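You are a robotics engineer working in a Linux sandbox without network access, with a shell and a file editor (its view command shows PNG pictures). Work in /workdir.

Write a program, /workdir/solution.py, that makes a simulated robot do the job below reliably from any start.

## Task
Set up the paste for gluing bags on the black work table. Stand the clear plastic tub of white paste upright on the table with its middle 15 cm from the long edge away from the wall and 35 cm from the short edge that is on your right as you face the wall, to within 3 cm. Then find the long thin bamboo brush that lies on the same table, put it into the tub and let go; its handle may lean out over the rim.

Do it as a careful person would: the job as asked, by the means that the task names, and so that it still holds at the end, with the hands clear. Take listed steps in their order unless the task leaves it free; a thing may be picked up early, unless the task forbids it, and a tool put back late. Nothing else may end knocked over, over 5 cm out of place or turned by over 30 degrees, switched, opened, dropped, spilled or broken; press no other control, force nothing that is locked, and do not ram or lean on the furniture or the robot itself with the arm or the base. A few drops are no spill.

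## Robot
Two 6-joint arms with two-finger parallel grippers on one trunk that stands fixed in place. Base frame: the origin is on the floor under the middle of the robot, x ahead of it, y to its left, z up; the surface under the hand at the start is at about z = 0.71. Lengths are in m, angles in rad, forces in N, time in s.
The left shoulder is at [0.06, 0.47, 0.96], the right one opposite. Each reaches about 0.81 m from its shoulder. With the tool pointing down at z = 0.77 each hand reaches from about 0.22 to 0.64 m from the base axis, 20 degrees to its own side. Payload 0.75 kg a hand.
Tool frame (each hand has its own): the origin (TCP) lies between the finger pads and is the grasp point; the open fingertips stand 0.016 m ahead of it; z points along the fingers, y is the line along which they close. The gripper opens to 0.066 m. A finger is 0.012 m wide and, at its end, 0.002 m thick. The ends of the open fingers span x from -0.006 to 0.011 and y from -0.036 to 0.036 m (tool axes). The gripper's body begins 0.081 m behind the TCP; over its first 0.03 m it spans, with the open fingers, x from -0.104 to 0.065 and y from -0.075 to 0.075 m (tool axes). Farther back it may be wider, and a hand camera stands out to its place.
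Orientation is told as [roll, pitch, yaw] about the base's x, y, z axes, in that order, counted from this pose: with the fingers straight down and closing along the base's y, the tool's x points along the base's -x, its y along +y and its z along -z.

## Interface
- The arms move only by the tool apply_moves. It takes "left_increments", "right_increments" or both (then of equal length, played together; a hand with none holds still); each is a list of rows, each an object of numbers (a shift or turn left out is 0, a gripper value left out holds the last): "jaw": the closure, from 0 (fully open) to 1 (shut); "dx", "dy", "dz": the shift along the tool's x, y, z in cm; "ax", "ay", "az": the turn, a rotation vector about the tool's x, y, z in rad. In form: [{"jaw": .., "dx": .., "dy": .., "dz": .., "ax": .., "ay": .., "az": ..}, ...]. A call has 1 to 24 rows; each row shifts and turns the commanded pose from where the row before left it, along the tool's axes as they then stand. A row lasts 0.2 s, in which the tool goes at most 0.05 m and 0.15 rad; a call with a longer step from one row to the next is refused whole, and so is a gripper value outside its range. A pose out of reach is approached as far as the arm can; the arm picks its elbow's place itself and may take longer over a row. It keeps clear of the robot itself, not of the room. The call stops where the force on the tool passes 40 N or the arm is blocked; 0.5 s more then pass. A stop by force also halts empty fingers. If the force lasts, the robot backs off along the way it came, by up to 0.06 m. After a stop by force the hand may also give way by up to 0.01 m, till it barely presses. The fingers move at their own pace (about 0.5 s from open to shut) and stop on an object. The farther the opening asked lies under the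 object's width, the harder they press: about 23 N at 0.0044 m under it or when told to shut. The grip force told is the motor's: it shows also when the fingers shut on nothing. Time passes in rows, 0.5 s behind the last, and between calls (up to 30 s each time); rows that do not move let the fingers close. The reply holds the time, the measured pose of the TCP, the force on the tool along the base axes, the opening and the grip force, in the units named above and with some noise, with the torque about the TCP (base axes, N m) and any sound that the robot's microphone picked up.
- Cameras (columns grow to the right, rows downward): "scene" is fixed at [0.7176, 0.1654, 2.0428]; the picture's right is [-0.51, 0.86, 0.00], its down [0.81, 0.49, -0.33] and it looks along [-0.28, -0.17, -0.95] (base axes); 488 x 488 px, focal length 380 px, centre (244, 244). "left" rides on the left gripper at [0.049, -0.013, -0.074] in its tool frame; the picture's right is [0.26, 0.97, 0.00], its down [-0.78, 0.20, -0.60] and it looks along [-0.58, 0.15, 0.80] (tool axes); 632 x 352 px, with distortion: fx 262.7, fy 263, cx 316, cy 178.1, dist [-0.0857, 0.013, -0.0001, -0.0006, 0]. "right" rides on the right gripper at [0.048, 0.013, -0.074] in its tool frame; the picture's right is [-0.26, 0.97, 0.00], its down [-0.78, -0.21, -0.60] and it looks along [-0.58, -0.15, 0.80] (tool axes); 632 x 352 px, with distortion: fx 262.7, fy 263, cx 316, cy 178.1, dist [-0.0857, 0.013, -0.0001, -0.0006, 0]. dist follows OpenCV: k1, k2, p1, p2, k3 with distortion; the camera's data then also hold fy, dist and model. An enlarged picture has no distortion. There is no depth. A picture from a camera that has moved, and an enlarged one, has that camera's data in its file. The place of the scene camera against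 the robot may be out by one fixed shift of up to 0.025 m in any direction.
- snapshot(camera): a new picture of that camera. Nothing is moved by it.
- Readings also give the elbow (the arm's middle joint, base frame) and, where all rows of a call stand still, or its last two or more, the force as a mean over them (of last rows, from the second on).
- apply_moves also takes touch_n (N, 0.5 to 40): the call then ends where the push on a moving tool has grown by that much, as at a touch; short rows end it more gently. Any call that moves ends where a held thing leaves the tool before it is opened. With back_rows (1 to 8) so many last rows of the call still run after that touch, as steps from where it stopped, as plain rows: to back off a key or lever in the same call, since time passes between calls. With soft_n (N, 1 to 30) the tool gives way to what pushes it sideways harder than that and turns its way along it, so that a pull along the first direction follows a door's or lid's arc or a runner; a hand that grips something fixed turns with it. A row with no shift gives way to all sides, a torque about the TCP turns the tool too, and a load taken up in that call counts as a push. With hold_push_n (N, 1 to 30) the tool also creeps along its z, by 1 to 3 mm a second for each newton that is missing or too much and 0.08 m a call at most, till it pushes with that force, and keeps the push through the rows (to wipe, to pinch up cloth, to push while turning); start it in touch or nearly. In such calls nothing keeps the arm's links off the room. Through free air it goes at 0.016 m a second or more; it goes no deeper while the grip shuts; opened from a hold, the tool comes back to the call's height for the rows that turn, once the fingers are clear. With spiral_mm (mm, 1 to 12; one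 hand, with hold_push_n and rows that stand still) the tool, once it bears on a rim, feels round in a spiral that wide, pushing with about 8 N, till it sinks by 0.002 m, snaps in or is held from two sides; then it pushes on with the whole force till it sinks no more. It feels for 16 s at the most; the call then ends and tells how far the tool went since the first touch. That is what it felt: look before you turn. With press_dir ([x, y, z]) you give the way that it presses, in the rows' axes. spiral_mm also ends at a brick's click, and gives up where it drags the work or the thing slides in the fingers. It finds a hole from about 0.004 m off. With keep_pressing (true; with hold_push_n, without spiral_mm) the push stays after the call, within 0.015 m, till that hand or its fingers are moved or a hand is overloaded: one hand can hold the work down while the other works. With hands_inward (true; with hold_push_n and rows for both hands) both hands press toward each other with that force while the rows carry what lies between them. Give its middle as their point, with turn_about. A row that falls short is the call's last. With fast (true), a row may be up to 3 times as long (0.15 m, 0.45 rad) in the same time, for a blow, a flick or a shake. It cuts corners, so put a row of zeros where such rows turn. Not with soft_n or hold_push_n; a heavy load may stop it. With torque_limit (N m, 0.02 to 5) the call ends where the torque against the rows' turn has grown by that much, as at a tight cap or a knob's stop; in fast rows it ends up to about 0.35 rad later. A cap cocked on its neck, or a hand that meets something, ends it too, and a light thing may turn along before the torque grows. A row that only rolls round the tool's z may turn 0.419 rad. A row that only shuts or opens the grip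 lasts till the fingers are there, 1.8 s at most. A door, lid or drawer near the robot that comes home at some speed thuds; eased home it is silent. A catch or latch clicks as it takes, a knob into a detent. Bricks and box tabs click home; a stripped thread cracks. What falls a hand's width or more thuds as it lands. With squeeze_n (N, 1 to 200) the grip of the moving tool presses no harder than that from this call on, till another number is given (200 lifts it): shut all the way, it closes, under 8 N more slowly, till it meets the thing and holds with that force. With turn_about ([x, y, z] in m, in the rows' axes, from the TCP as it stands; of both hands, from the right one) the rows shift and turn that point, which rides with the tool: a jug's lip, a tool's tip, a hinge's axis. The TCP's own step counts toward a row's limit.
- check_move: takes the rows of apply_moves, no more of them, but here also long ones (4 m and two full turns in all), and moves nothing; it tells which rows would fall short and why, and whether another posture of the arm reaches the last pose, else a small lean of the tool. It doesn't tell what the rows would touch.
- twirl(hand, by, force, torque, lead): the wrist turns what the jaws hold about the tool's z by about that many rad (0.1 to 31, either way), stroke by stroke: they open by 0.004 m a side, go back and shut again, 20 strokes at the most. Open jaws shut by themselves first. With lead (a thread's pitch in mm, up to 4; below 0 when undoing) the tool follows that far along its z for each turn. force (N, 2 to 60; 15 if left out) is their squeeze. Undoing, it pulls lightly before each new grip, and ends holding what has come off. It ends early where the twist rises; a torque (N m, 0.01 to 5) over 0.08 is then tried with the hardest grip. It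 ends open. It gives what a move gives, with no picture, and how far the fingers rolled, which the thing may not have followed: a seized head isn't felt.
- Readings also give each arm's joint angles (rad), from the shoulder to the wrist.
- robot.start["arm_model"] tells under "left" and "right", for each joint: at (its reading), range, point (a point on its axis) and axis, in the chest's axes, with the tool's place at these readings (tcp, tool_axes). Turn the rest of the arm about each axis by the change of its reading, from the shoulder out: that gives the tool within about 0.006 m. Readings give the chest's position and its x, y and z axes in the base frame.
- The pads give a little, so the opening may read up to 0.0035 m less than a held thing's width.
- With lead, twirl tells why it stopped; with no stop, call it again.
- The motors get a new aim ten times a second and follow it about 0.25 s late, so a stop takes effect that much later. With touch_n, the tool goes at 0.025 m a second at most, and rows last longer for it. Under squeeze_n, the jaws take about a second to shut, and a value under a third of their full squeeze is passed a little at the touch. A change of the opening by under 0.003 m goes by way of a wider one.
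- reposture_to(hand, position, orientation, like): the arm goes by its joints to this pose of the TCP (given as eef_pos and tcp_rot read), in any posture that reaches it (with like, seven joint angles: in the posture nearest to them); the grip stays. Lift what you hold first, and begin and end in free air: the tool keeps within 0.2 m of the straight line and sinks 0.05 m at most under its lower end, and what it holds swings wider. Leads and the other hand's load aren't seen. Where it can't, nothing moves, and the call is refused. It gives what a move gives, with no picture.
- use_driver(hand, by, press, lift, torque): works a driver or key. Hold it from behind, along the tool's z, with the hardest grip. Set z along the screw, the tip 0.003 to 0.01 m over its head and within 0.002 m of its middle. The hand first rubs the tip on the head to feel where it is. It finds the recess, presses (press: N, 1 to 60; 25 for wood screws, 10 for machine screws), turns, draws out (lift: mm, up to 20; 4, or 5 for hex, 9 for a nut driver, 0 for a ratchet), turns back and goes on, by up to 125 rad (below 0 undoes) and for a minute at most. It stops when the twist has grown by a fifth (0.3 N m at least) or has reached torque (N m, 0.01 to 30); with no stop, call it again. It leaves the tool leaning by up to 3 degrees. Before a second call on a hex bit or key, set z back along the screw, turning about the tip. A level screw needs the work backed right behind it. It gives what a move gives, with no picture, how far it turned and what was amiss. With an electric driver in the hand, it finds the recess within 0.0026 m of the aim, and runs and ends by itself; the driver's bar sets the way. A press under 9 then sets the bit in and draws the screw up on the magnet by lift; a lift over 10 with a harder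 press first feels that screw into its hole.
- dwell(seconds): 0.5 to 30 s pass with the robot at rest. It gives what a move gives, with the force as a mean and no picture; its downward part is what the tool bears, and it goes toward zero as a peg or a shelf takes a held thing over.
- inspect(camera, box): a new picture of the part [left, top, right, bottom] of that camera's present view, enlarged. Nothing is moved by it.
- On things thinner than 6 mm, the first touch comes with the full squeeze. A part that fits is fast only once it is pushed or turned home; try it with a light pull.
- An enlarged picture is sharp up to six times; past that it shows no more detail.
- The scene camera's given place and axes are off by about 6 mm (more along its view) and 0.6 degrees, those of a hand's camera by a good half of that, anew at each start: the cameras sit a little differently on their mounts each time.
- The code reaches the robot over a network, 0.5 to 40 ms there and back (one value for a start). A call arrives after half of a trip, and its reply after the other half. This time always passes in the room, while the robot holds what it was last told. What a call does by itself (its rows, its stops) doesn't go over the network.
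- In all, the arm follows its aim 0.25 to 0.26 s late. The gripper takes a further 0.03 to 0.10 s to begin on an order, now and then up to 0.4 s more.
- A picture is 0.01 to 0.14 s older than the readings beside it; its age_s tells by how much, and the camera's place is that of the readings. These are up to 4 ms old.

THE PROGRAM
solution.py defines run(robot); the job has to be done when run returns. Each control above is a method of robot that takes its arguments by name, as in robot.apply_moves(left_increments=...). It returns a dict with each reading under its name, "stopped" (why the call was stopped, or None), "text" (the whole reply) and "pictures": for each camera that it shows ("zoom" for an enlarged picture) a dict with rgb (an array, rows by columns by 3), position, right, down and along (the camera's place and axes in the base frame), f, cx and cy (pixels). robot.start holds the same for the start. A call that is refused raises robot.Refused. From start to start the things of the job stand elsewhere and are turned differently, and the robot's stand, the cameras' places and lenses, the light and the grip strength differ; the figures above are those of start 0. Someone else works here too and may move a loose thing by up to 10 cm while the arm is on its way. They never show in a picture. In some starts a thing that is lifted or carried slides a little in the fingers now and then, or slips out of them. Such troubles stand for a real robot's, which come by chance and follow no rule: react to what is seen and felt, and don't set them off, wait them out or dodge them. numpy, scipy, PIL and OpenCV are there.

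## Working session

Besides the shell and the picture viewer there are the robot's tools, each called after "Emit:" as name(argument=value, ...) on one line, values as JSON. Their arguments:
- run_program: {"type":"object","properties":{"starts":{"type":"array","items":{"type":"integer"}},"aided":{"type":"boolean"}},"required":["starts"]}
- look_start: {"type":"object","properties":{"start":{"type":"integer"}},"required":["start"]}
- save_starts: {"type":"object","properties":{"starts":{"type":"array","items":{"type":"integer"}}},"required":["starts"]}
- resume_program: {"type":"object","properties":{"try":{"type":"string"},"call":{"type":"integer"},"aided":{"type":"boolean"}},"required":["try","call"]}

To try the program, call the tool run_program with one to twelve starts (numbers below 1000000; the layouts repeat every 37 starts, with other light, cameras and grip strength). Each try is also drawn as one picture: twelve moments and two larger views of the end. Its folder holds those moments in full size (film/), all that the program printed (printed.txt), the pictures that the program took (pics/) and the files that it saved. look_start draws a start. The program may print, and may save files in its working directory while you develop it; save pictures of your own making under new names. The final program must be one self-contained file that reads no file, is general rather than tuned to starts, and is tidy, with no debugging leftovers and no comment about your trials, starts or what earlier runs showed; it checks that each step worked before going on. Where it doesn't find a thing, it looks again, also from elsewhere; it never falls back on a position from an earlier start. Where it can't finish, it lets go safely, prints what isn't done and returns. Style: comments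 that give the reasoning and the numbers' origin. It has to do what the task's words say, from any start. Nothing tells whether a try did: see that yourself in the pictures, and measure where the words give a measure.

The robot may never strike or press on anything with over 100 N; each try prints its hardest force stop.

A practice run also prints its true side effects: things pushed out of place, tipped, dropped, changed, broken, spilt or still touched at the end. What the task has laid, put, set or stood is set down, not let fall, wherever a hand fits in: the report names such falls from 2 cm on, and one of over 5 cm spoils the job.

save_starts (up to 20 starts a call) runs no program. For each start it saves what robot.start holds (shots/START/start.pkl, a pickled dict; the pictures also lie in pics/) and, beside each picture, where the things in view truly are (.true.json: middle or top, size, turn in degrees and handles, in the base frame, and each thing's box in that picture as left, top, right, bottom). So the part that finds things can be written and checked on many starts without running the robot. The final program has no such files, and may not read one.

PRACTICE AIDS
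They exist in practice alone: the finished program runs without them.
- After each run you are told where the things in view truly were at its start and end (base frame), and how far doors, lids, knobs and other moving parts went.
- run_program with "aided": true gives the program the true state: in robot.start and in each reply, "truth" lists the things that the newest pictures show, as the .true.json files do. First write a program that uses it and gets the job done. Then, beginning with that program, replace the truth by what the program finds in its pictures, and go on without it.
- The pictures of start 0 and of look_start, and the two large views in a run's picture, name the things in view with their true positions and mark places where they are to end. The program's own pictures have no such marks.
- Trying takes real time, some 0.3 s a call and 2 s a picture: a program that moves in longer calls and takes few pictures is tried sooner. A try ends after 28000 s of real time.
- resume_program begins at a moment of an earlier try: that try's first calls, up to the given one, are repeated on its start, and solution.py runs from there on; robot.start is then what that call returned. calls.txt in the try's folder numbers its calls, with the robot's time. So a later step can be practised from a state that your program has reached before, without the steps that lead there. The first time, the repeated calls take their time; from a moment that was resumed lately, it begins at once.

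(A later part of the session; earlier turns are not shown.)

```bash
cd /workdir && grep -n "carried" -r src/*.py | head -20 && cat dev/build.sh && cmp solution.py /tmp/solution_v2.py && echo same
```

```text
src/10_head.py:101:    def carried(self, source, target):
#!/bin/bash
cd /workdir
if [ "$1" = spy ]; then cat src/*.py dev/spy.py $2 > solution.py; else cat src/*.py > solution.py; fi
python3 -c "import ast;ast.parse(open('solution.py').read())" && wc -l solution.py
same
```

```bash
cd /workdir && sed -n 1,420p solution.py
```

```text
"""Stands the tub of paste at its place on the work table and lays the brush in it.

The job runs in rounds. Each round looks at the table with both hands out of the way, picks the
one step that is still missing, and does it. The next round's look is the check of that step,
and it is also the answer to any trouble: a thing that was moved, missed or lost on the way.

The scene camera measures the things against the table's edges. It is centimetres out against
the arms, so a hand's own camera guides each grasp and the brush's way into the tub.
Lengths are in metres, angles in radians, and places in the robot's base frame.
"""
from functools import partial
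from itertools import product

import cv2
import numpy as np
from scipy.optimize import least_squares
from scipy.spatial.distance import cdist
from scipy.spatial.transform import Rotation

# ---- The job (from the task's words), in metres ----
GOAL_FROM_FRONT = 0.15      # the tub's middle from the long edge away from the wall
GOAL_FROM_RIGHT = 0.35      # ... and from the short edge on the right
GOAL_TOLERANCE = 0.03

# ---- The things, measured in enlarged pictures, in metres ----
TABLE_Z = 0.71
TABLE_HALF = np.array([0.60, 0.37])
RIM_HALF = np.array([0.106, 0.0735])     # the bright bead round the tub's top
RIM_HEIGHT = 0.070
PASTE_HALF = np.array([0.073, 0.049])    # the paste covers the tub's floor
PASTE_HEIGHT = 0.007
WOOD_LENGTH = 0.220                      # the bamboo part of the brush
HEAD_LENGTH = 0.040                      # ferrule and bristles
BRUSH_RADIUS = 0.0057
BRUSH_HALF = (WOOD_LENGTH + HEAD_LENGTH) / 2
NECK = BRUSH_HALF - HEAD_LENGTH          # from the brush's middle to where the bamboo ends

UP = np.array([0.0, 0.0, 1.0])


# --------------------------------------------------------------------------
# Geometry
# --------------------------------------------------------------------------

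def unit(v):
    return np.asarray(v, float) / np.linalg.norm(v)


def heading(yaw):
    """The level unit vector at this yaw."""
    return np.array([np.cos(yaw), np.sin(yaw), 0.0])


def turn(rotvec):
    return Rotation.from_rotvec(rotvec).as_matrix()


def wrap(angle, period=2 * np.pi):
    return (angle + period / 2) % period - period / 2


def outline(half, count):
    """Evenly spaced points and outward normals of a box with rounded corners.

    A superellipse of exponent 6.5 matches both the tub's rim and its floor.
    """
    t = np.linspace(0, 2 * np.pi, 2001)
    ray = np.c_[np.cos(t), np.sin(t)]
    dense = ray * half / (np.abs(ray) ** 6.5).sum(1, keepdims=True) ** (1 / 6.5)
    arc = np.r_[0, np.cumsum(np.linalg.norm(np.diff(dense, axis=0), axis=1))]
    at = np.linspace(0, arc[-1], count, endpoint=False)
    points = np.c_[np.interp(at, arc, dense[:, 0]), np.interp(at, arc, dense[:, 1])]
    normals = np.sign(points) * np.abs(points / half) ** 5.5 / half
    return points, normals / np.linalg.norm(normals, axis=1, keepdims=True)


class Frame:
    """A thing's middle and axes: along its length, across it (level, unless given) and the normal."""

    def __init__(self, middle, along, across=None):
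        self.middle = np.array(middle, float)
        self.along = unit(along)
        self.across = unit(np.cross(UP, along) if across is None else across)
        self.normal = np.cross(self.along, self.across)
        self.axes = np.c_[self.along, self.across, self.normal]
        self.yaw = np.arctan2(self.along[1], self.along[0])
        self.slope = np.arcsin(self.along[2])

    @staticmethod
    def level(x, y, yaw, z=TABLE_Z):
        return Frame((x, y, z), heading(yaw))

    def point(self, along, across=0.0, height=0.0):
        along, across, height = (np.asarray(v, float)[..., None] for v in (along, across, height))
        return self.middle + along * self.along + across * self.across + height * self.normal

    def local(self, points):
        return (np.asarray(points) - self.middle) @ self.axes

    def shifted(self, by):
        return Frame(self.middle + by, self.along, self.across)

    def turned(self, angle):
        rotation = turn(angle * self.normal)
        return Frame(self.middle, rotation @ self.along, rotation @ self.across)

    def towards(self, direction):
        """This frame or its half turn, whichever points more that way."""
        return self if self.along @ direction >= 0 else self.turned(np.pi)

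    def carried(self, source, target):
        """The frame that lies to `target` as this one does to `source`."""
        rotation = target.axes @ source.axes.T
        return Frame(target.point(*source.local(self.middle)), rotation @ self.along, rotation @ self.across)


class View:
    """One picture with its camera: projects base-frame points and samples the picture there."""

    def __init__(self, picture):
        self.rgb = np.asarray(picture["rgb"], np.float32)
        self.position = np.array(picture["position"], float)
        # The given axes are rounded; make them exactly square to each other.
        self.axes = Rotation.from_matrix([picture["right"], picture["down"], picture["along"]]).as_matrix()
        self.f = np.array([picture["f"], picture.get("fy", picture["f"])], float)
        self.centre = np.array([picture["cx"], picture["cy"]], float)
        self.radial = np.array(picture.get("dist", (0.0, 0.0))[:2], float)
        self.size = np.array(self.rgb.shape[1::-1])
        self.free = np.ones(self.rgb.shape[:2], np.float32)     # 0 where a finger is in the way
        # Logarithms make contrasts independent of the light; the offset tames the grain in black.
        self.light = np.log(self.rgb.mean(2) + 10)
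        self.warmth = np.log(self.rgb[..., 0] + 20) - np.log(self.rgb[..., 2] + 20)

    def moved(self, shift=(0, 0, 0), rotvec=(0, 0, 0), about=(0, 0, 0)):
        """The same picture with its camera's pose corrected."""
        other = object.__new__(View)
        other.__dict__.update(self.__dict__)
        rotation = turn(rotvec)
        other.position = about + rotation @ (self.position - about) + shift
        other.axes = self.axes @ rotation.T
        return other

    def project(self, points):
        local = (np.asarray(points) - self.position) @ self.axes.T
        # Points behind or far beside the camera land outside the picture, not on a folded lens model.
        flat = np.clip(local[..., :2] / np.maximum(local[..., 2:], 1e-3), -3, 3)
        r2 = (flat ** 2).sum(-1, keepdims=True)
        return self.centre + self.f * flat * (1 + self.radial[0] * r2 + self.radial[1] * r2 ** 2)

    def ray(self, pixels):
        seen = (np.asarray(pixels, float) - self.centre) / self.f
        flat = seen
        for _ in range(12):
            r2 = (flat ** 2).sum(-1, keepdims=True)
            flat = seen / (1 + self.radial[0] * r2 + self.radial[1] * r2 ** 2)
        return flat @ self.axes[:2] + self.axes[2]

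    def meet(self, pixels, plane):
        """Where these pixels' rays meet the plane of a frame."""
        ray = self.ray(pixels)
        return self.position + ray * ((plane.middle - self.position) @ plane.normal / (ray @ plane.normal))[..., None]

    def sample(self, layer, points):
        """A layer's values at a 2-D array of points, and where they are really seen."""
        pixels = (self.project(points) - 0.5).astype(np.float32)
        values = cv2.remap(layer, pixels, None, cv2.INTER_LINEAR, borderMode=cv2.BORDER_REPLICATE)
        return values, cv2.remap(self.free, pixels, None, cv2.INTER_LINEAR) > 0.99

    def hide(self, corners):
        """Marks what a convex body covers as not free."""
        cv2.fillConvexPoly(self.free, cv2.convexHull(self.project(corners).astype(np.int32)), 0)

    def flatten(self, layer, frame, half, cell):
        """A layer as it lies in a frame's plane (rows along, columns across), with `seen` and the points."""
        along, across = (cell * np.arange(-round(h / cell), round(h / cell) + 1) for h in half)
        points = frame.point(along[:, None], across[None, :])
        return (*self.sample(layer, points), points)


def slid(image, rows, columns):
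    """image[r + rows, c + columns] at [r, c], with zeros from outside."""
    return cv2.warpAffine(image, np.float32([[1, 0, -columns], [0, 1, -rows]]), image.shape[::-1])


def peak_offset(profile, index):
    """The sub-sample place of each row's peak, by a parabola through three samples."""
    rows = np.arange(len(profile))
    index = np.clip(index, 1, profile.shape[1] - 2)
    before, at, after = (profile[rows, index + k] for k in (-1, 0, 1))
    return index + np.clip(0.5 * (before - after) / np.minimum(before - 2 * at + after, -1e-6), -1, 1)


# --------------------------------------------------------------------------
# Finding the table
# --------------------------------------------------------------------------

def search_table(view):
    """The table-sized box whose outline best parts dark inside from light outside."""
    cell = 0.008
    half = TABLE_HALF / cell
    best_score, best = 0.0, None
    for yaw in np.radians(np.arange(0, 180, 1.5)):
        # The arms reach 0.8 m, so 1.3 m round a point ahead of the robot takes in any usable table.
        light, seen, points = view.flatten(view.light, Frame.level(0.5, 0, yaw), (1.3, 1.3), cell)
        seen = seen.astype(np.float32)
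        score = np.zeros_like(light)
        for axis in (0, 1):
            step = np.eye(2)[axis]
            rise = slid(light, *(2 * step)) - slid(light, *(-2 * step))
            rise *= slid(seen, *(2 * step)) * slid(seen, *(-2 * step))
            run = int(2 * half[1 - axis]) | 1
            for side in (-1, 1):
                # Clipped, so that a long faint edge counts for more than a short glaring one.
                edge = cv2.boxFilter(np.clip(side * rise, -0.15, 0.6), -1, (1, run) if axis else (run, 1),
                                     normalize=False, borderType=cv2.BORDER_CONSTANT)
                score += slid(edge, *(side * half[axis] * step))
        index = np.unravel_index(np.argmax(score), score.shape)
        if score[index] > best_score:
            best_score, best = score[index], Frame.level(*points[index][:2], yaw)
    return best


def find_table(view):
    """The table's frame and the error of the scene camera's height, or None.

    The frame's `across` points to the wall, so that `along` points to the right of someone who
    faces it. The robot can't stand in the wall: the long edge nearer to it is the open one.
    """
    table = search_table(view)
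    if table is None:
        return None
    if table.across @ table.middle < 0:
        table = table.turned(np.pi)
    half = TABLE_HALF
    spots, normals = [], []
    for axis in (0, 1):
        for side in (-1, 1):
            for run in np.arange(0.08 - half[1 - axis], half[1 - axis] - 0.08, 0.008):  # not the round corners
                spots.append(side * half[axis] * np.eye(2)[axis] + run * np.eye(2)[1 - axis])
                normals.append(side * np.eye(2)[axis])
    spots, normals = np.array(spots), np.array(normals)
    state = np.r_[table.middle[:2], table.yaw, 0.0]
    for reach in (0.03, 0.015, 0.012):
        table, camera = Frame.level(*state[:3]), view.moved(shift=state[3] * UP)
        steps = np.arange(-reach, reach + 1e-6, 0.001)
        probes = spots[:, None] + normals[:, None] * steps[:, None]
        grey, seen = camera.sample(view.rgb.mean(2), table.point(probes[..., 0], probes[..., 1]))
        rise = cv2.GaussianBlur(np.gradient(grey, axis=1), (9, 1), 1.5)
        at = steps[0] + 0.001 * peak_offset(rise, rise.argmax(1))
        good = seen.all(1) & (grey[:, -3:].mean(1) > 1.6 * grey[:, :3].mean(1))
        if good.sum() < 20:
            return None
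        pixels = camera.project(table.point(*(spots + normals * at[:, None]).T))[good]

        def misfit(s):
            top = Frame.level(*s[:3])
            found = top.local(view.moved(shift=s[3] * UP).meet(pixels, top))[:, :2]
            # In units of 1.5 mm; the last term says that the camera's height is good to 25 mm.
            return np.r_[((found - spots[good]) * normals[good]).sum(1) / 0.0015, s[3] / 0.025]

        fit = least_squares(misfit, state, loss="cauchy", x_scale=0.01)
        state = fit.x
    agreeing = normals[good][np.abs(fit.fun[:-1]) < 2.5]
    # The goal is measured from the front and the right edge: 12 cm of each must really be seen.
    if (agreeing[:, 1] < 0).sum() < 15 or (agreeing[:, 0] > 0).sum() < 15:
        return None
    return Frame.level(*state[:3]), state[3]


# --------------------------------------------------------------------------
# Finding the tub
# --------------------------------------------------------------------------

def whiteness(view, area, half):
    """The picture scaled from 0 (the bare table) to 1 (paste and paper), as found within an area."""
    light, seen, _ = view.flatten(view.light, area, half, 0.004)
    black, white = np.percentile(light[seen], (20, 95)) if seen.any() else (0.0, 1.0)
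    return np.clip((view.light - black) / max(white - black, 0.5), 0, 1).astype(np.float32)


def search_paste(view, area, half, turns):
    """Rough frames of paste-sized white patches with dark round them, best first.

    Their middles lie within `half` of the area's, and their yaw is its yaw plus one of `turns`.
    """
    cell = 0.004
    layer = whiteness(view, area, np.add(half, 0.05)) - 0.5
    size = np.hypot(*half) + PASTE_HALF[0] + 0.02
    cells = PASTE_HALF / cell
    rows, columns = (int(1.8 * c) | 1 for c in cells)
    found = []
    for angle in turns:
        frame = area.turned(angle)
        white, seen, points = view.flatten(layer, frame.shifted(PASTE_HEIGHT * UP), (size, size), cell)
        white *= seen       # what is hidden speaks neither for nor against
        sides = []
        for sign in (-1, 1):        # strips 14 mm outside the patch: past the smears, inside the rim
            sides.append(slid(cv2.blur(white, (columns, 3)), sign * (cells[0] + 3.5), 0))
            sides.append(slid(cv2.blur(white, (3, rows)), 0, sign * (cells[1] + 3.5)))
        score = cv2.blur(white, (columns, rows)) - 0.7 * np.mean(sides, 0) - 0.3 * np.max(sides, 0)
        score[(np.abs(area.local(points)[..., :2]) > half).any(-1)] = 0
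        for _ in range(2):
            index = np.unravel_index(np.argmax(score), score.shape)
            found.append((score[index], frame.shifted(points[index] - frame.middle - PASTE_HEIGHT * UP)))
            score[np.linalg.norm(points - points[index], axis=-1) < 0.08] = 0
    distinct = []
    for score, frame in sorted(found, key=lambda f: -f[0]):
        if score > 0.25 and all(np.linalg.norm(frame.middle - d.middle) > 0.05 for d in distinct):
            distinct.append(frame)
    return distinct[:3]


class TubSighting:
    """The tub's frame as fitted to a picture by the bead of its rim and the edge of its paste.

    With `tcp`, the picture is a hand camera's, which truly is tilted by some degrees and some
    millimetres higher or lower than read. That is solved for too: `tilt` is the hand's error,
    `view` the corrected camera, and `tub` lies to the read TCP as it does to the true one.
    """

    RIM, RIM_NORMALS = outline(RIM_HALF, 120)
    EDGE, EDGE_NORMALS = outline(PASTE_HALF + 0.002, 60)       # smears widen the paste by 2 mm
    IS_RIM = np.arange(180) < 120
    SPOTS = np.c_[np.r_[RIM, EDGE], np.where(IS_RIM, RIM_HEIGHT, PASTE_HEIGHT)]
    NORMALS = np.r_[RIM_NORMALS, EDGE_NORMALS]
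    STEP = 0.0005
    REACH = 0.03

    def __init__(self, view, rough, tcp=None):
        self.given, self.pivot = view, np.zeros(3) if tcp is None else tcp
        # How far x, y, yaw, height and the two tilts may be from the rough frame (one sigma).
        self.spread = np.r_[0.02, 0.02, 0.15, (1e-5,) * 3 if tcp is None else (0.007, 0.06, 0.06)]
        self.first = np.r_[rough.middle[:2], rough.yaw, TABLE_Z, 0.0, 0.0]
        state = self.first
        for blurs in ((0.004, 0.003, 0.002), (0.002, 0.0015, 0.001), (0.001, 0.0005)):
            state = self.improve(state, blurs)
        self.view, self.tub = self.unpack(state)
        self.tilt = np.r_[state[4:], 0.0]
        response, visible, ground, _, _ = self.probe(state)
        middle = response.shape[1] // 2
        fits = response[:, middle - 3:middle + 4].max(1) > 0.4
        self.score = fits.sum()
        # The bead only shows against what is clearly darker than the paste: not against paper or floor.
        edges = visible & ~self.IS_RIM
        rims = visible & self.IS_RIM & (ground < (np.median(ground[edges]) if edges.any() else 0) - 0.5)
        rim, edge = (fits[part].sum() / max(part.sum(), 10) for part in (rims, edges))
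        self.agrees = rim > 0.7 and rim + edge > 1.15       # smears hide up to two thirds of the paste's edge

    def unpack(self, state):
        return self.given.moved(rotvec=(state[4], state[5], 0), about=self.pivot), Frame.level(*state[:4])

    def probe(self, state):
        """Looks sideways from each outline point: how much each spot there is like bead or edge (0 to 1)."""
        view, tub = self.unpack(state)
        points = tub.point(*self.SPOTS.T)
        outward = self.NORMALS @ np.array([tub.along, tub.across])
        tangent = np.cross(UP, outward)
        sideways = np.cross(tangent, points - view.position)
        sideways *= np.sign((sideways * outward).sum(1, keepdims=True))
        sideways /= np.linalg.norm(sideways, axis=1, keepdims=True)
        flank = 7       # the bead is 2 mm thick: 3.5 mm to its side is background
        count = int(self.REACH / self.STEP) + flank
        probes = points[:, None] + sideways[:, None] * self.STEP * np.arange(-count, count + 1)[:, None]
        # Averaging 2 mm along the outline lowers the grain and blurs what only crosses it.
        samples = [view.sample(view.light, probes + d * tangent[:, None]) for d in (-0.002, 0, 0.002)]
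        light, seen = cv2.GaussianBlur(np.mean([s[0] for s in samples], 0), (5, 1), 1.0), samples[1][1]
        inner, centre, outer = light[:, :-2 * flank], light[:, flank:-flank], light[:, 2 * flank:]
        # The bead is about a third brighter than the table, the paste three times as bright.
        response = np.where(self.IS_RIM[:, None], (centre - np.maximum(inner, outer)) / 0.12, (inner - outer) / 0.7)
        clear = seen[:, :-2 * flank] & seen[:, flank:-flank] & seen[:, 2 * flank:]
        middle = clear.shape[1] // 2
        return np.clip(response, 0, 1) * clear, clear[:, middle], np.maximum(inner, outer)[:, middle], points, sideways

    def improve(self, state, blurs):
        """A random search, ever narrower, for the state that lays most outline points on their like.

        Smears and glints are stronger than the bead, so the best spot of each probe can't be trusted.
        """
        response, visible, _, points, sideways = self.probe(state)
        view = self.unpack(state)[0]
        slopes = []
        for k in range(6):
            camera, tub = self.unpack(state + 0.01 * self.spread * np.eye(6)[k])
            # The moved outline as the unmoved camera would have to see it.
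            seen = (tub.point(*self.SPOTS.T) - camera.position) @ camera.axes.T @ view.axes + view.position
            slopes.append(((seen - points) * sideways).sum(1) / 0.01)
        slopes = np.array(slopes)[:, visible] / self.STEP
        response = response[visible]
        if len(response) < 12:
            return state
        weights = np.where(self.IS_RIM, 1.0, 0.7)[visible]
        random = np.random.default_rng(0)
        prior = (self.first - state) / self.spread
        # Start from states that keep the outline within about twice the first blur.
        stiffness = slopes @ slopes.T / len(response) / (2 * blurs[0] / self.STEP) ** 2
        mean, covariance = np.zeros(6), np.linalg.inv(np.eye(6) + 2 * stiffness)
        for blur in np.repeat(blurs, 3):
            width = int(2 * blur / self.STEP) | 1
            soft = cv2.blur(cv2.dilate(response.astype(np.float32), np.ones((1, width // 2 | 1))), (width, 1))
            soft[:, [0, -1]] = 0
            draws = random.multivariate_normal(mean, covariance, 1500)
            index = np.clip(np.rint(draws @ slopes).astype(int) + soft.shape[1] // 2, 0, soft.shape[1] - 1)
            score = soft[np.arange(len(soft)), index] @ weights - 0.8 * ((draws - prior) ** 2).sum(1)
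            best = draws[np.argsort(score)[-60:]]
            mean, covariance = best.mean(0), 0.8 * np.cov(best.T) + 0.3 * covariance
        return state + mean * self.spread


def sight_tub(view, rough_frames, tcp=None):
    """The best of the fits from these rough frames, or None if none agrees with the picture."""
    sightings = [TubSighting(view, rough, tcp) for rough in rough_frames]
    return max((s for s in sightings if s.agrees), key=lambda s: s.score, default=None)


def in_paste(points, tub):
    """Whether points lie over the tub's floor; the margin takes in its sloping walls' foot."""
    return (np.abs(tub.local(points)[..., :2]) < PASTE_HALF + 0.015).all(-1)


def gap_to_tub(points, tub):
```

```bash
cd /workdir && sed -n 420,860p solution.py
```

```text
def gap_to_tub(points, tub):
    """The least distance of these points from the tub's walls, inside or outside."""
    local = tub.local(points)
    share = np.clip(local[:, 2:] / RIM_HEIGHT, 0, 1)
    beyond = np.abs(local[:, :2]) - (PASTE_HALF + share * (RIM_HALF - PASTE_HALF))
    sideways = np.where((beyond > 0).all(1), np.hypot(*beyond.T), beyond.max(1))
    return np.hypot(sideways, np.maximum(local[:, 2] - RIM_HEIGHT, 0)).min()


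# --------------------------------------------------------------------------
# Finding the brush. Its frame lies on its axis, half way along it, and points to the head.
# --------------------------------------------------------------------------

WOOD_CONTRAST = 0.15    # bamboo is warmer than table, paper and floor by about 0.5; grain is 0.05


def wood_contrast(warmth, cell):
    """How much warmer a strip along the rows' direction is than both of its sides.

    Being thin tells the bamboo from the yellow card, whatever the colour of the light.
    """
    strip = cv2.blur(warmth, (int(0.006 / cell) | 1, 3))
    gap = round(0.013 / cell)
    return strip - np.maximum(np.roll(strip, gap, 1), np.roll(strip, -gap, 1))


def search_wood(view, area, half, turns, cell):
    """The most bamboo-like line in the area's plane with its middle within `half` of the area's, or None."""
    size = np.hypot(*half) + WOOD_LENGTH / 2
    run = int(WOOD_LENGTH / cell) | 1
    best_score, best = 0.05, None      # at least 5 cm of full contrast: more than the bag's slit
    for angle in turns:
        frame = area.turned(angle)
        warmth, seen, points = view.flatten(view.warmth, frame, (size, size), cell)
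        seen = cv2.erode(seen.astype(np.uint8), np.ones((3, 3), np.uint8))
        wood = np.clip(wood_contrast(warmth, cell) / (2 * WOOD_CONTRAST), 0, 1) * seen
        score = cell * cv2.boxFilter(wood, -1, (1, run), normalize=False, borderType=cv2.BORDER_CONSTANT)
        score[(np.abs(area.local(points)[..., :2]) > half).any(-1)] = 0
        index = np.unravel_index(np.argmax(score), score.shape)
        if score[index] > best_score:
            best_score, best = score[index], frame.shifted(points[index] - frame.middle)
    return best


def trace_wood(view, line):
    """Follows the bamboo along a rough line. Gives its two ends and whether each is a true one.

    An end is not a true one where the bamboo leaves the picture or goes behind a finger.
    The ends lie in the line's plane, in the line's direction; None if there's too little bamboo.
    """
    cell = 0.001
    for half_width in (0.026, 0.020, 0.020):
        warmth, seen, points = view.flatten(view.warmth, line, (0.26, half_width), cell)
        edge = 14                                # columns that have no neighbour on one side
        contrast = wood_contrast(warmth, cell)[:, edge:-edge]
        seen = seen[:, seen.shape[1] // 2 - 4:seen.shape[1] // 2 + 5].all(1)
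        level = np.median(np.sort(contrast.max(1) * seen)[-50:])
        if level < WOOD_CONTRAST:
            return None
        wood = seen & (contrast.max(1) > 0.3 * level)      # through the tub's wall it has 0.4 of its contrast
        # Bridge glints, paste specks and the tub's rim, then keep the longest stretch.
        wood = cv2.morphologyEx(wood[:, None].astype(np.uint8), cv2.MORPH_CLOSE, np.ones((9, 1), np.uint8))
        count, labels = cv2.connectedComponents(wood)
        if count < 2:
            return None
        rows = np.flatnonzero(labels[:, 0] == 1 + np.argmax(np.bincount(labels[:, 0])[1:]))
        if len(rows) < 40:
            return None
        weight = np.maximum(contrast[rows] - 0.3 * level, 1e-6)
        offsets = (np.arange(contrast.shape[1]) - contrast.shape[1] // 2) * cell
        along = (rows - len(warmth) // 2) * cell
        centre = np.polyval(np.polyfit(along, weight @ offsets / weight.sum(1), 1), along[[0, -1]])
        ends = line.point(along[[0, -1]], centre)
        line = Frame(ends.mean(0), ends[1] - ends[0], np.cross(line.normal, ends[1] - ends[0]))
    return ends, np.array([seen[max(rows[0] - 8, 0)], seen[min(rows[-1] + 8, len(seen) - 1)]])


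def head_evidence(view, ends):
    """For each end of the bamboo, how strongly something thin goes on beyond it."""
    evidence = []
    for end, other in (ends, ends[::-1]):
        points = Frame(end, end - other).point(np.arange(0.005, HEAD_LENGTH - 0.008, 0.001)[:, None],
                                               np.arange(-0.014, 0.0141, 0.001)[None, :])
        colour = np.log(view.sample(view.rgb, points)[0] + 10)
        middle = colour[:, 11:18]
        differs = [np.abs(middle - side.mean(1, keepdims=True)).mean((1, 2))
                   for side in (colour[:, :5], colour[:, -5:])]
        evidence.append(np.minimum(*differs).mean())    # an edge behind it differs on one side only
    return evidence


def rest_of_brush(view, ends, tub):
    """The brush's frame from the bamboo's ends as they seem to lie on the table, or None.

    A picture has no depth. But the brush lies flat, lies across the tub or leans on its rim,
    and of these ways only the true one gives it its known length.
    """
    butt, neck = ends if np.argmax(head_evidence(view, ends)) else ends[::-1]
    low = np.array([butt, neck + (neck - butt) * HEAD_LENGTH / WOOD_LENGTH])
    high = view.meet(view.project(low), tub.shifted((RIM_HEIGHT + BRUSH_RADIUS) * UP))
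    steps = np.linspace(0, 1, 131)

    def within(line, half):
        return (np.abs(tub.local(np.linspace(*line, len(steps)))[:, :2]) < half).all(1)

    ways = [] if within(low, PASTE_HALF).any() else [low]
    over = within(high, RIM_HALF)
    if over[len(over) // 2] and not within(high, RIM_HALF - 0.012)[[0, -1]].any():     # an end may lie on the bead
        ways.append(high)
    for k in np.flatnonzero(over[1:] != over[:-1]):
        down = int(steps[k] < 0.5)          # the longer side of the rim goes down
        if over[k + down] == in_paste(low[down], tub):
            way = low.copy()
            way[1 - down] += (high - low)[1 - down] / abs(steps[k] - down)
            ways.append(way)
    errors = [abs(np.linalg.norm(tip - butt) - 2 * BRUSH_HALF) for butt, tip in ways]
    if min(errors, default=np.inf) > 0.03:       # more is a partly hidden brush, or something else
        return None
    butt, tip = ways[np.argmin(errors)]
    return Frame((butt + tip) / 2, tip - butt)


def sight_brush(view, guess, window, tcp):
    """The brush's frame near a guess as a hand camera shows it, and the hand's error of tilt, or None.

    The error is known where both ends of the bamboo show: 1 degree changes its length by 6 mm.
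    """
    line = search_wood(view, guess, (window + 0.03, window), np.radians(np.arange(-15, 16, 3)), 0.002)
    traced = line and trace_wood(view, line)
    if not traced:
        return None
    ends, true_ends = traced
    tilt = np.zeros(3)
    if true_ends.all():
        pixels = view.project(ends)

        def ends_at(angle):
            return view.moved(rotvec=angle * guess.across, about=tcp).meet(pixels, guess)

        angle = min(np.arange(-0.2, 0.2, 0.002), key=lambda a: np.hypot(
            (np.linalg.norm(np.subtract(*ends_at(a))) - WOOD_LENGTH) / 0.006, a / 0.06))
        ends, tilt = ends_at(angle), angle * guess.across
    along = unit(ends[1] - ends[0])
    if true_ends.any():
        middle = (ends + np.outer((BRUSH_HALF, -NECK), along))[true_ends].mean(0)
    else:
        middle = ends[0] + along * ((guess.middle - ends[0]) @ along)
    return Frame(middle, along), tilt


def brush_points(brush):
    return brush.point(np.linspace(-BRUSH_HALF, BRUSH_HALF, 40))


def lies_in(brush, tub):
    tip = brush.point(BRUSH_HALF)
    return bool(in_paste(tip, tub)) and tip[2] < TABLE_Z + 0.02


# --------------------------------------------------------------------------
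# The arms
# --------------------------------------------------------------------------

TOOL_DOWN = np.diag([-1.0, 1.0, -1.0])   # the tool's axes (columns) at roll, pitch and yaw 0
FULL_OPENING = 0.066
FINGERTIP = 0.016          # ahead of the TCP
# From the arm model: the links' lengths, and the joints' ends less a reserve for corrections.
UPPER_ARM, FOREARM, WRIST_TO_TCP = 0.306, 0.300, 0.200
LOWEST_UPPER_ARM = 0.153   # its angle above the level, with the shoulder joint at its end
TWIST_LIMIT = 2.7          # the last joint turns 3.05 either way
BENCH_FRONT = 0.175        # the robot's own bench, 0.83 high, may overhang a corner of the table
ABOVE_ALL = 0.88           # a height of the TCP that clears that bench, the tub and the paper stacks


class Trouble(Exception):
    """A step did not work out, and the table has to be looked at anew."""


class Pose:
    """A place of the TCP and the tool's axes as columns."""

    def __init__(self, point, axes):
        self.point, self.axes = np.array(point, float), axes

    @staticmethod
    def facing(point, yaw, lean=(0, 0, 0)):
        """Fingers down and the hand's camera looking along `yaw`, then leant by a rotation vector."""
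        return Pose(point, turn(lean) @ turn(yaw * UP) @ TOOL_DOWN)

    def on(self, frame):
        """For a grip, which is a pose in a thing's own axes: the hand's pose with the thing at `frame`."""
        return Pose(frame.point(*self.point), frame.axes @ self.axes)

    def shifted(self, by):
        return Pose(self.point + by, self.axes)

    def backed(self, distance):
        return self.shifted(-distance * self.axes[:, 2])

    def tilted(self, rotvec):
        return Pose(self.point, turn(rotvec) @ self.axes)

    def place(self, points):
        return self.point + points @ self.axes.T

    def lean_and_yaw(self):
        axis = np.cross(-UP, self.axes[:, 2])
        lean = axis / np.sinc(np.arccos(np.clip(-self.axes[2, 2], -1, 1)) / np.pi)
        level = turn(-lean) @ self.axes @ TOOL_DOWN
        return lean, np.arctan2(level[1, 0], level[0, 0])


def finger_points(opening, side, margin=0.0):
    """Points on one finger in tool axes: a wedge that is widest 55 mm behind the TCP."""
    points = []
    for z in np.linspace(FINGERTIP + margin, -0.055, 10):
        width, thickness = (np.interp(-z, (-FINGERTIP, 0.055), span) for span in ((0.007, 0.028), (0.002, 0.024)))
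        points += [(x, side * (opening / 2 + y), z)
                   for x in np.linspace(-1, 1, 5) * (width + margin) for y in (-margin, thickness + margin)]
    return np.array(points)


def hand_points(opening):
    """Points about 1 cm apart on the parts of the hand that come near things, in tool axes.

    The outer measures are the given ones; the shapes between them are from pictures of the hand.
    """
    def face(x_span, half_y, z):
        return [(x, y, z) for x in np.linspace(*x_span, 6) for y in np.linspace(-half_y, half_y, 15)]

    return np.r_[finger_points(opening, -1), finger_points(opening, 1),
                 face((-0.025, 0.025), 0.075, -0.081),       # the fingers' rail
                 face((0.035, 0.065), 0.025, -0.066),        # the camera
                 face((-0.104, -0.04), 0.035, -0.098)]       # the box opposite to it


TUB_WALL = (0.001, 0.012)   # what the opening reads with a wall between the pads; empty it reads 0
HANDLE = (0.003, 0.016)     # ... and with the brush's handle
BRUSH_OPENING = 0.034       # 11 mm of room on either side of the handle
HAND_AT_BRUSH = hand_points(BRUSH_OPENING)
HAND_AT_TUB = hand_points(FULL_OPENING)
MARGIN = 0.012              # between the hand and a thing that it must not touch


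def meets_bench(pose):
    return pose.point[2] < ABOVE_ALL and pose.place(HAND_AT_TUB)[:, 0].min() < BENCH_FRONT + MARGIN


class Arm:
    """Moves one arm to poses in the base frame.

    The rows of a call go on from the last commanded pose, which the soft joints trail by up to
    a centimetre. So that pose is kept here as `aim`, and `settle` takes out what is left.
    """

    def __init__(self, robot, side, readings):
        self.robot, self.side, self.readings = robot, side, readings
        self.shoulder = np.add(robot.start["chest position"], robot.start["arm_model"][side]["point"][1])
        # Over the robot's own bench: clear of the room, and out of the scene camera's way.
        self.home = Pose.facing((0.12, 0.22 * np.sign(self.shoulder[1]), 1.02), 0.0)
        self.aim = self.pose

    @property
    def pose(self):
        axes = Rotation.from_euler("xyz", self.readings[self.side + "_tcp_rot"]).as_matrix() @ TOOL_DOWN
        return Pose(self.readings[self.side + "_eef_pos"], axes)

    @property
    def opening(self):
        return self.readings[self.side + "_opening"]

    def holds(self, openings):
        return openings[0] < self.opening < openings[1]

    # ---- What the arm can reach ----

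    def wrist(self, pose):
        return pose.backed(WRIST_TO_TCP).point - self.shoulder

    def azimuth(self, pose):
        x, y, _ = self.wrist(pose)
        return np.arctan2(y, x)

    def twist(self, pose):
        """About what the last joint reads in this pose."""
        return wrap(pose.lean_and_yaw()[1] - self.azimuth(pose))

    def forearm(self, pose, upper_arm_angle):
        elbow = UPPER_ARM * (np.cos(upper_arm_angle) * heading(self.azimuth(pose)) + np.sin(upper_arm_angle) * UP)
        return self.wrist(pose) - elbow

    def slack(self, pose):
        """How much farther out the wrist could go."""
        slope = np.arcsin(unit(self.wrist(pose))[2])
        return FOREARM - np.linalg.norm(self.forearm(pose, max(slope, LOWEST_UPPER_ARM)))

    def reaches(self, pose, reserve=0.015):
        wrist = self.wrist(pose)
        if self.slack(pose) < reserve or abs(self.twist(pose)) > TWIST_LIMIT or meets_bench(pose):
            return False
        angle = np.arcsin(unit(wrist)[2]) + np.arccos(np.linalg.norm(wrist) / (UPPER_ARM + FOREARM))
        # With the hand in line with the forearm, the wrist would have to spin to follow small moves.
        return unit(self.forearm(pose, angle)) @ pose.axes[:, 2] < np.cos(0.25)

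    def drawn_in(self, pose, reserve=0.015):
        """The pose, moved level toward the shoulder as far as it must be to be in reach."""
        for _ in range(3):
            pose = pose.shifted(min(self.slack(pose) - reserve, 0) * heading(self.azimuth(pose)))
        return pose

    def can_follow(self, *poses):
        reply = self.robot.check_move(**{self.side + "_increments": self.rows(poses, 1.0, 1.2)})
        return "would fall short" not in reply["text"]

    # ---- Moving ----

    def rows(self, poses, step, turn_step):
        """Rows along straight lines from the aim. The hand turns the way round that the last joint allows."""
        rows, start = [], self.aim
        for end in poses:
            first, last = (np.r_[p.point, p.lean_and_yaw()[0], self.azimuth(p) + self.twist(p)]
                           for p in (start, end))
            change = last - first
            angle = np.linalg.norm(change[3:6]) + abs(change[6])
            count = int(max(np.linalg.norm(change[:3]) / step, angle / turn_step)) + 1
            for state in np.linspace(first, last, count + 1)[1:]:
                pose = Pose.facing(state[:3], state[6], state[3:6])
                shift = 100 * start.axes.T @ (pose.point - start.point)
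                spin = Rotation.from_matrix(start.axes.T @ pose.axes).as_rotvec()
                rows.append(dict(zip(("dx", "dy", "dz", "ax", "ay", "az"), np.r_[shift, spin].tolist())))
                start = pose
        return rows

    def play(self, rows, **options):
        for first in range(0, len(rows), 24):
            try:
                reply = self.robot.apply_moves(**{self.side + "_increments": rows[first:first + 24]}, **options)
                self.readings.update(reply)
                stopped = reply["stopped"] or ("out of reach" if "out of reach" in reply["text"] else None)
            except self.robot.Refused as refusal:
                stopped = refusal
            if stopped:
                self.aim = self.pose
                raise Trouble(f"the {self.side} arm stopped: {stopped}")

    def move(self, *poses, step=0.04, opening=None):
        poses = [self.drawn_in(pose, 0.003) for pose in poses]
        rows = self.rows(poses, step, min(5 * step, 0.14))
        if opening is not None:
            rows[0]["jaw"] = 1 - opening / FULL_OPENING
        self.aim = poses[-1]
        self.play(rows)
        # Friction and load explain up to 4 cm at long reach; more means that the arm was kept from its way.
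        if np.linalg.norm(self.pose.point - self.aim.point) > 0.06:
            self.aim = self.pose
            raise Trouble(f"the {self.side} arm stayed short of its aim")

    def settle(self, pose, tolerance=0.003):
        """Adds what is missing to the aim, slowly, until the readings say that the tool is there."""
        for _ in range(4):
            missing = pose.point - self.pose.point
            spin = Rotation.from_matrix(pose.axes @ self.pose.axes.T).as_rotvec()
            if np.linalg.norm(missing) < tolerance and np.linalg.norm(spin) < 0.03:
                return
            self.move(self.aim.shifted(0.9 * missing).tilted(0.9 * spin), step=0.012)

    def grip(self, opening, squeeze=200):
        self.play([{"jaw": 1 - opening / FULL_OPENING}], squeeze_n=squeeze)

    def touch_down(self, distance, way):
        """Creeps up to that far this way, until the hand or its load bears on something with 2 N."""
        rows = round(distance / 0.0012)     # 3 mm a second for each missing newton, and 0.2 s a row
        self.play([{"dz": 0.0}] * rows, hold_push_n=2, press_dir=(way @ self.pose.axes).tolist())
        self.aim = self.pose

    def look(self):
        view = View(self.robot.snapshot(camera=self.side)["pictures"][self.side])
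        for side in (-1, 1):
            view.hide(self.pose.place(finger_points(self.opening, side, margin=0.003)))
        return view

    def park(self):
        """Sets down what the hand may still hold, backs the fingers out, rises and goes home."""
        if np.linalg.norm(self.pose.point - self.home.point) < 0.03:
            return
        if self.holds(HANDLE):
            try:
                self.touch_down(self.pose.point[2] - TABLE_Z + 0.02, -UP)   # friction takes up the first 2 cm
            finally:
                self.grip(BRUSH_OPENING)
        if self.pose.point[2] < ABOVE_ALL:
            clear = self.pose.backed(0.06)
            self.move(clear, clear.shifted(max(ABOVE_ALL - clear.point[2], 0) * UP), step=0.02)
        self.move(self.home, opening=FULL_OPENING)


# --------------------------------------------------------------------------
# Choosing grips
# --------------------------------------------------------------------------

def wall_grip(wall, side):
    """One finger inside a wall of the tub (0 to 3, short ones even) and one outside, 14 mm under the rim.

    The pads lean as the wall does. A short wall takes 2 degrees more, by which the far end sags.
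    """
    distance, lean = ((0.094, np.radians(24)), (0.063, np.radians(18)))[wall % 2]
    outward = wall * np.pi / 2
    return Pose.facing(distance * heading(outward) + 0.056 * UP, outward + side * np.pi / 2,
                       lean * heading(outward + np.pi / 2))


def brush_grip(yaw, shift, pitch, roll=0.0):
    """Across the handle with the fingertips level with its underside; `pitch` leans the hand to the butt."""
    return Pose.facing((shift, 0, 0), yaw, (roll, -pitch, 0)).backed(FINGERTIP - BRUSH_RADIUS)


def brush_in_tub(tub):
    """The brush at rest in the tub: its tip in the paste, its handle on the rim of a short wall.

    The tip is 18 mm short of the far wall's foot, and the brush's middle is 42 mm inside the rim,
    so it goes in and stays in even if it is 2 cm out along its length.
    """
    tip = tub.point(PASTE_HALF[0] - 0.018, 0, PASTE_HEIGHT)
    along = unit(tip - tub.point(-RIM_HALF[0], 0, RIM_HEIGHT + BRUSH_RADIUS))
    return Frame(tip - BRUSH_HALF * along, along)


def tub_look(grasp, tub):
    """A pose near a grasp from which the whole tub shows beyond the fingertips."""
    return Pose(tub.point(0, 0, RIM_HEIGHT / 2) - grasp.axes @ (-0.09, 0, 0.18), grasp.axes)


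def brush_look(grasp, brush):
    """A pose over one end of the brush, from which all of it shows between the open fingers."""
    back = np.sign(grasp.axes[:, 0] @ brush.along) * brush.along
    look = Pose.facing(brush.middle + 0.11 * back + 0.12 * UP, grasp.lean_and_yaw()[1])
    return look.shifted(0.06 * UP) if meets_bench(look) else look


def way_out(brush, tub):
    """The shortest level shift after which the brush can rise: under the tub's rim, it would tip the tub."""
```

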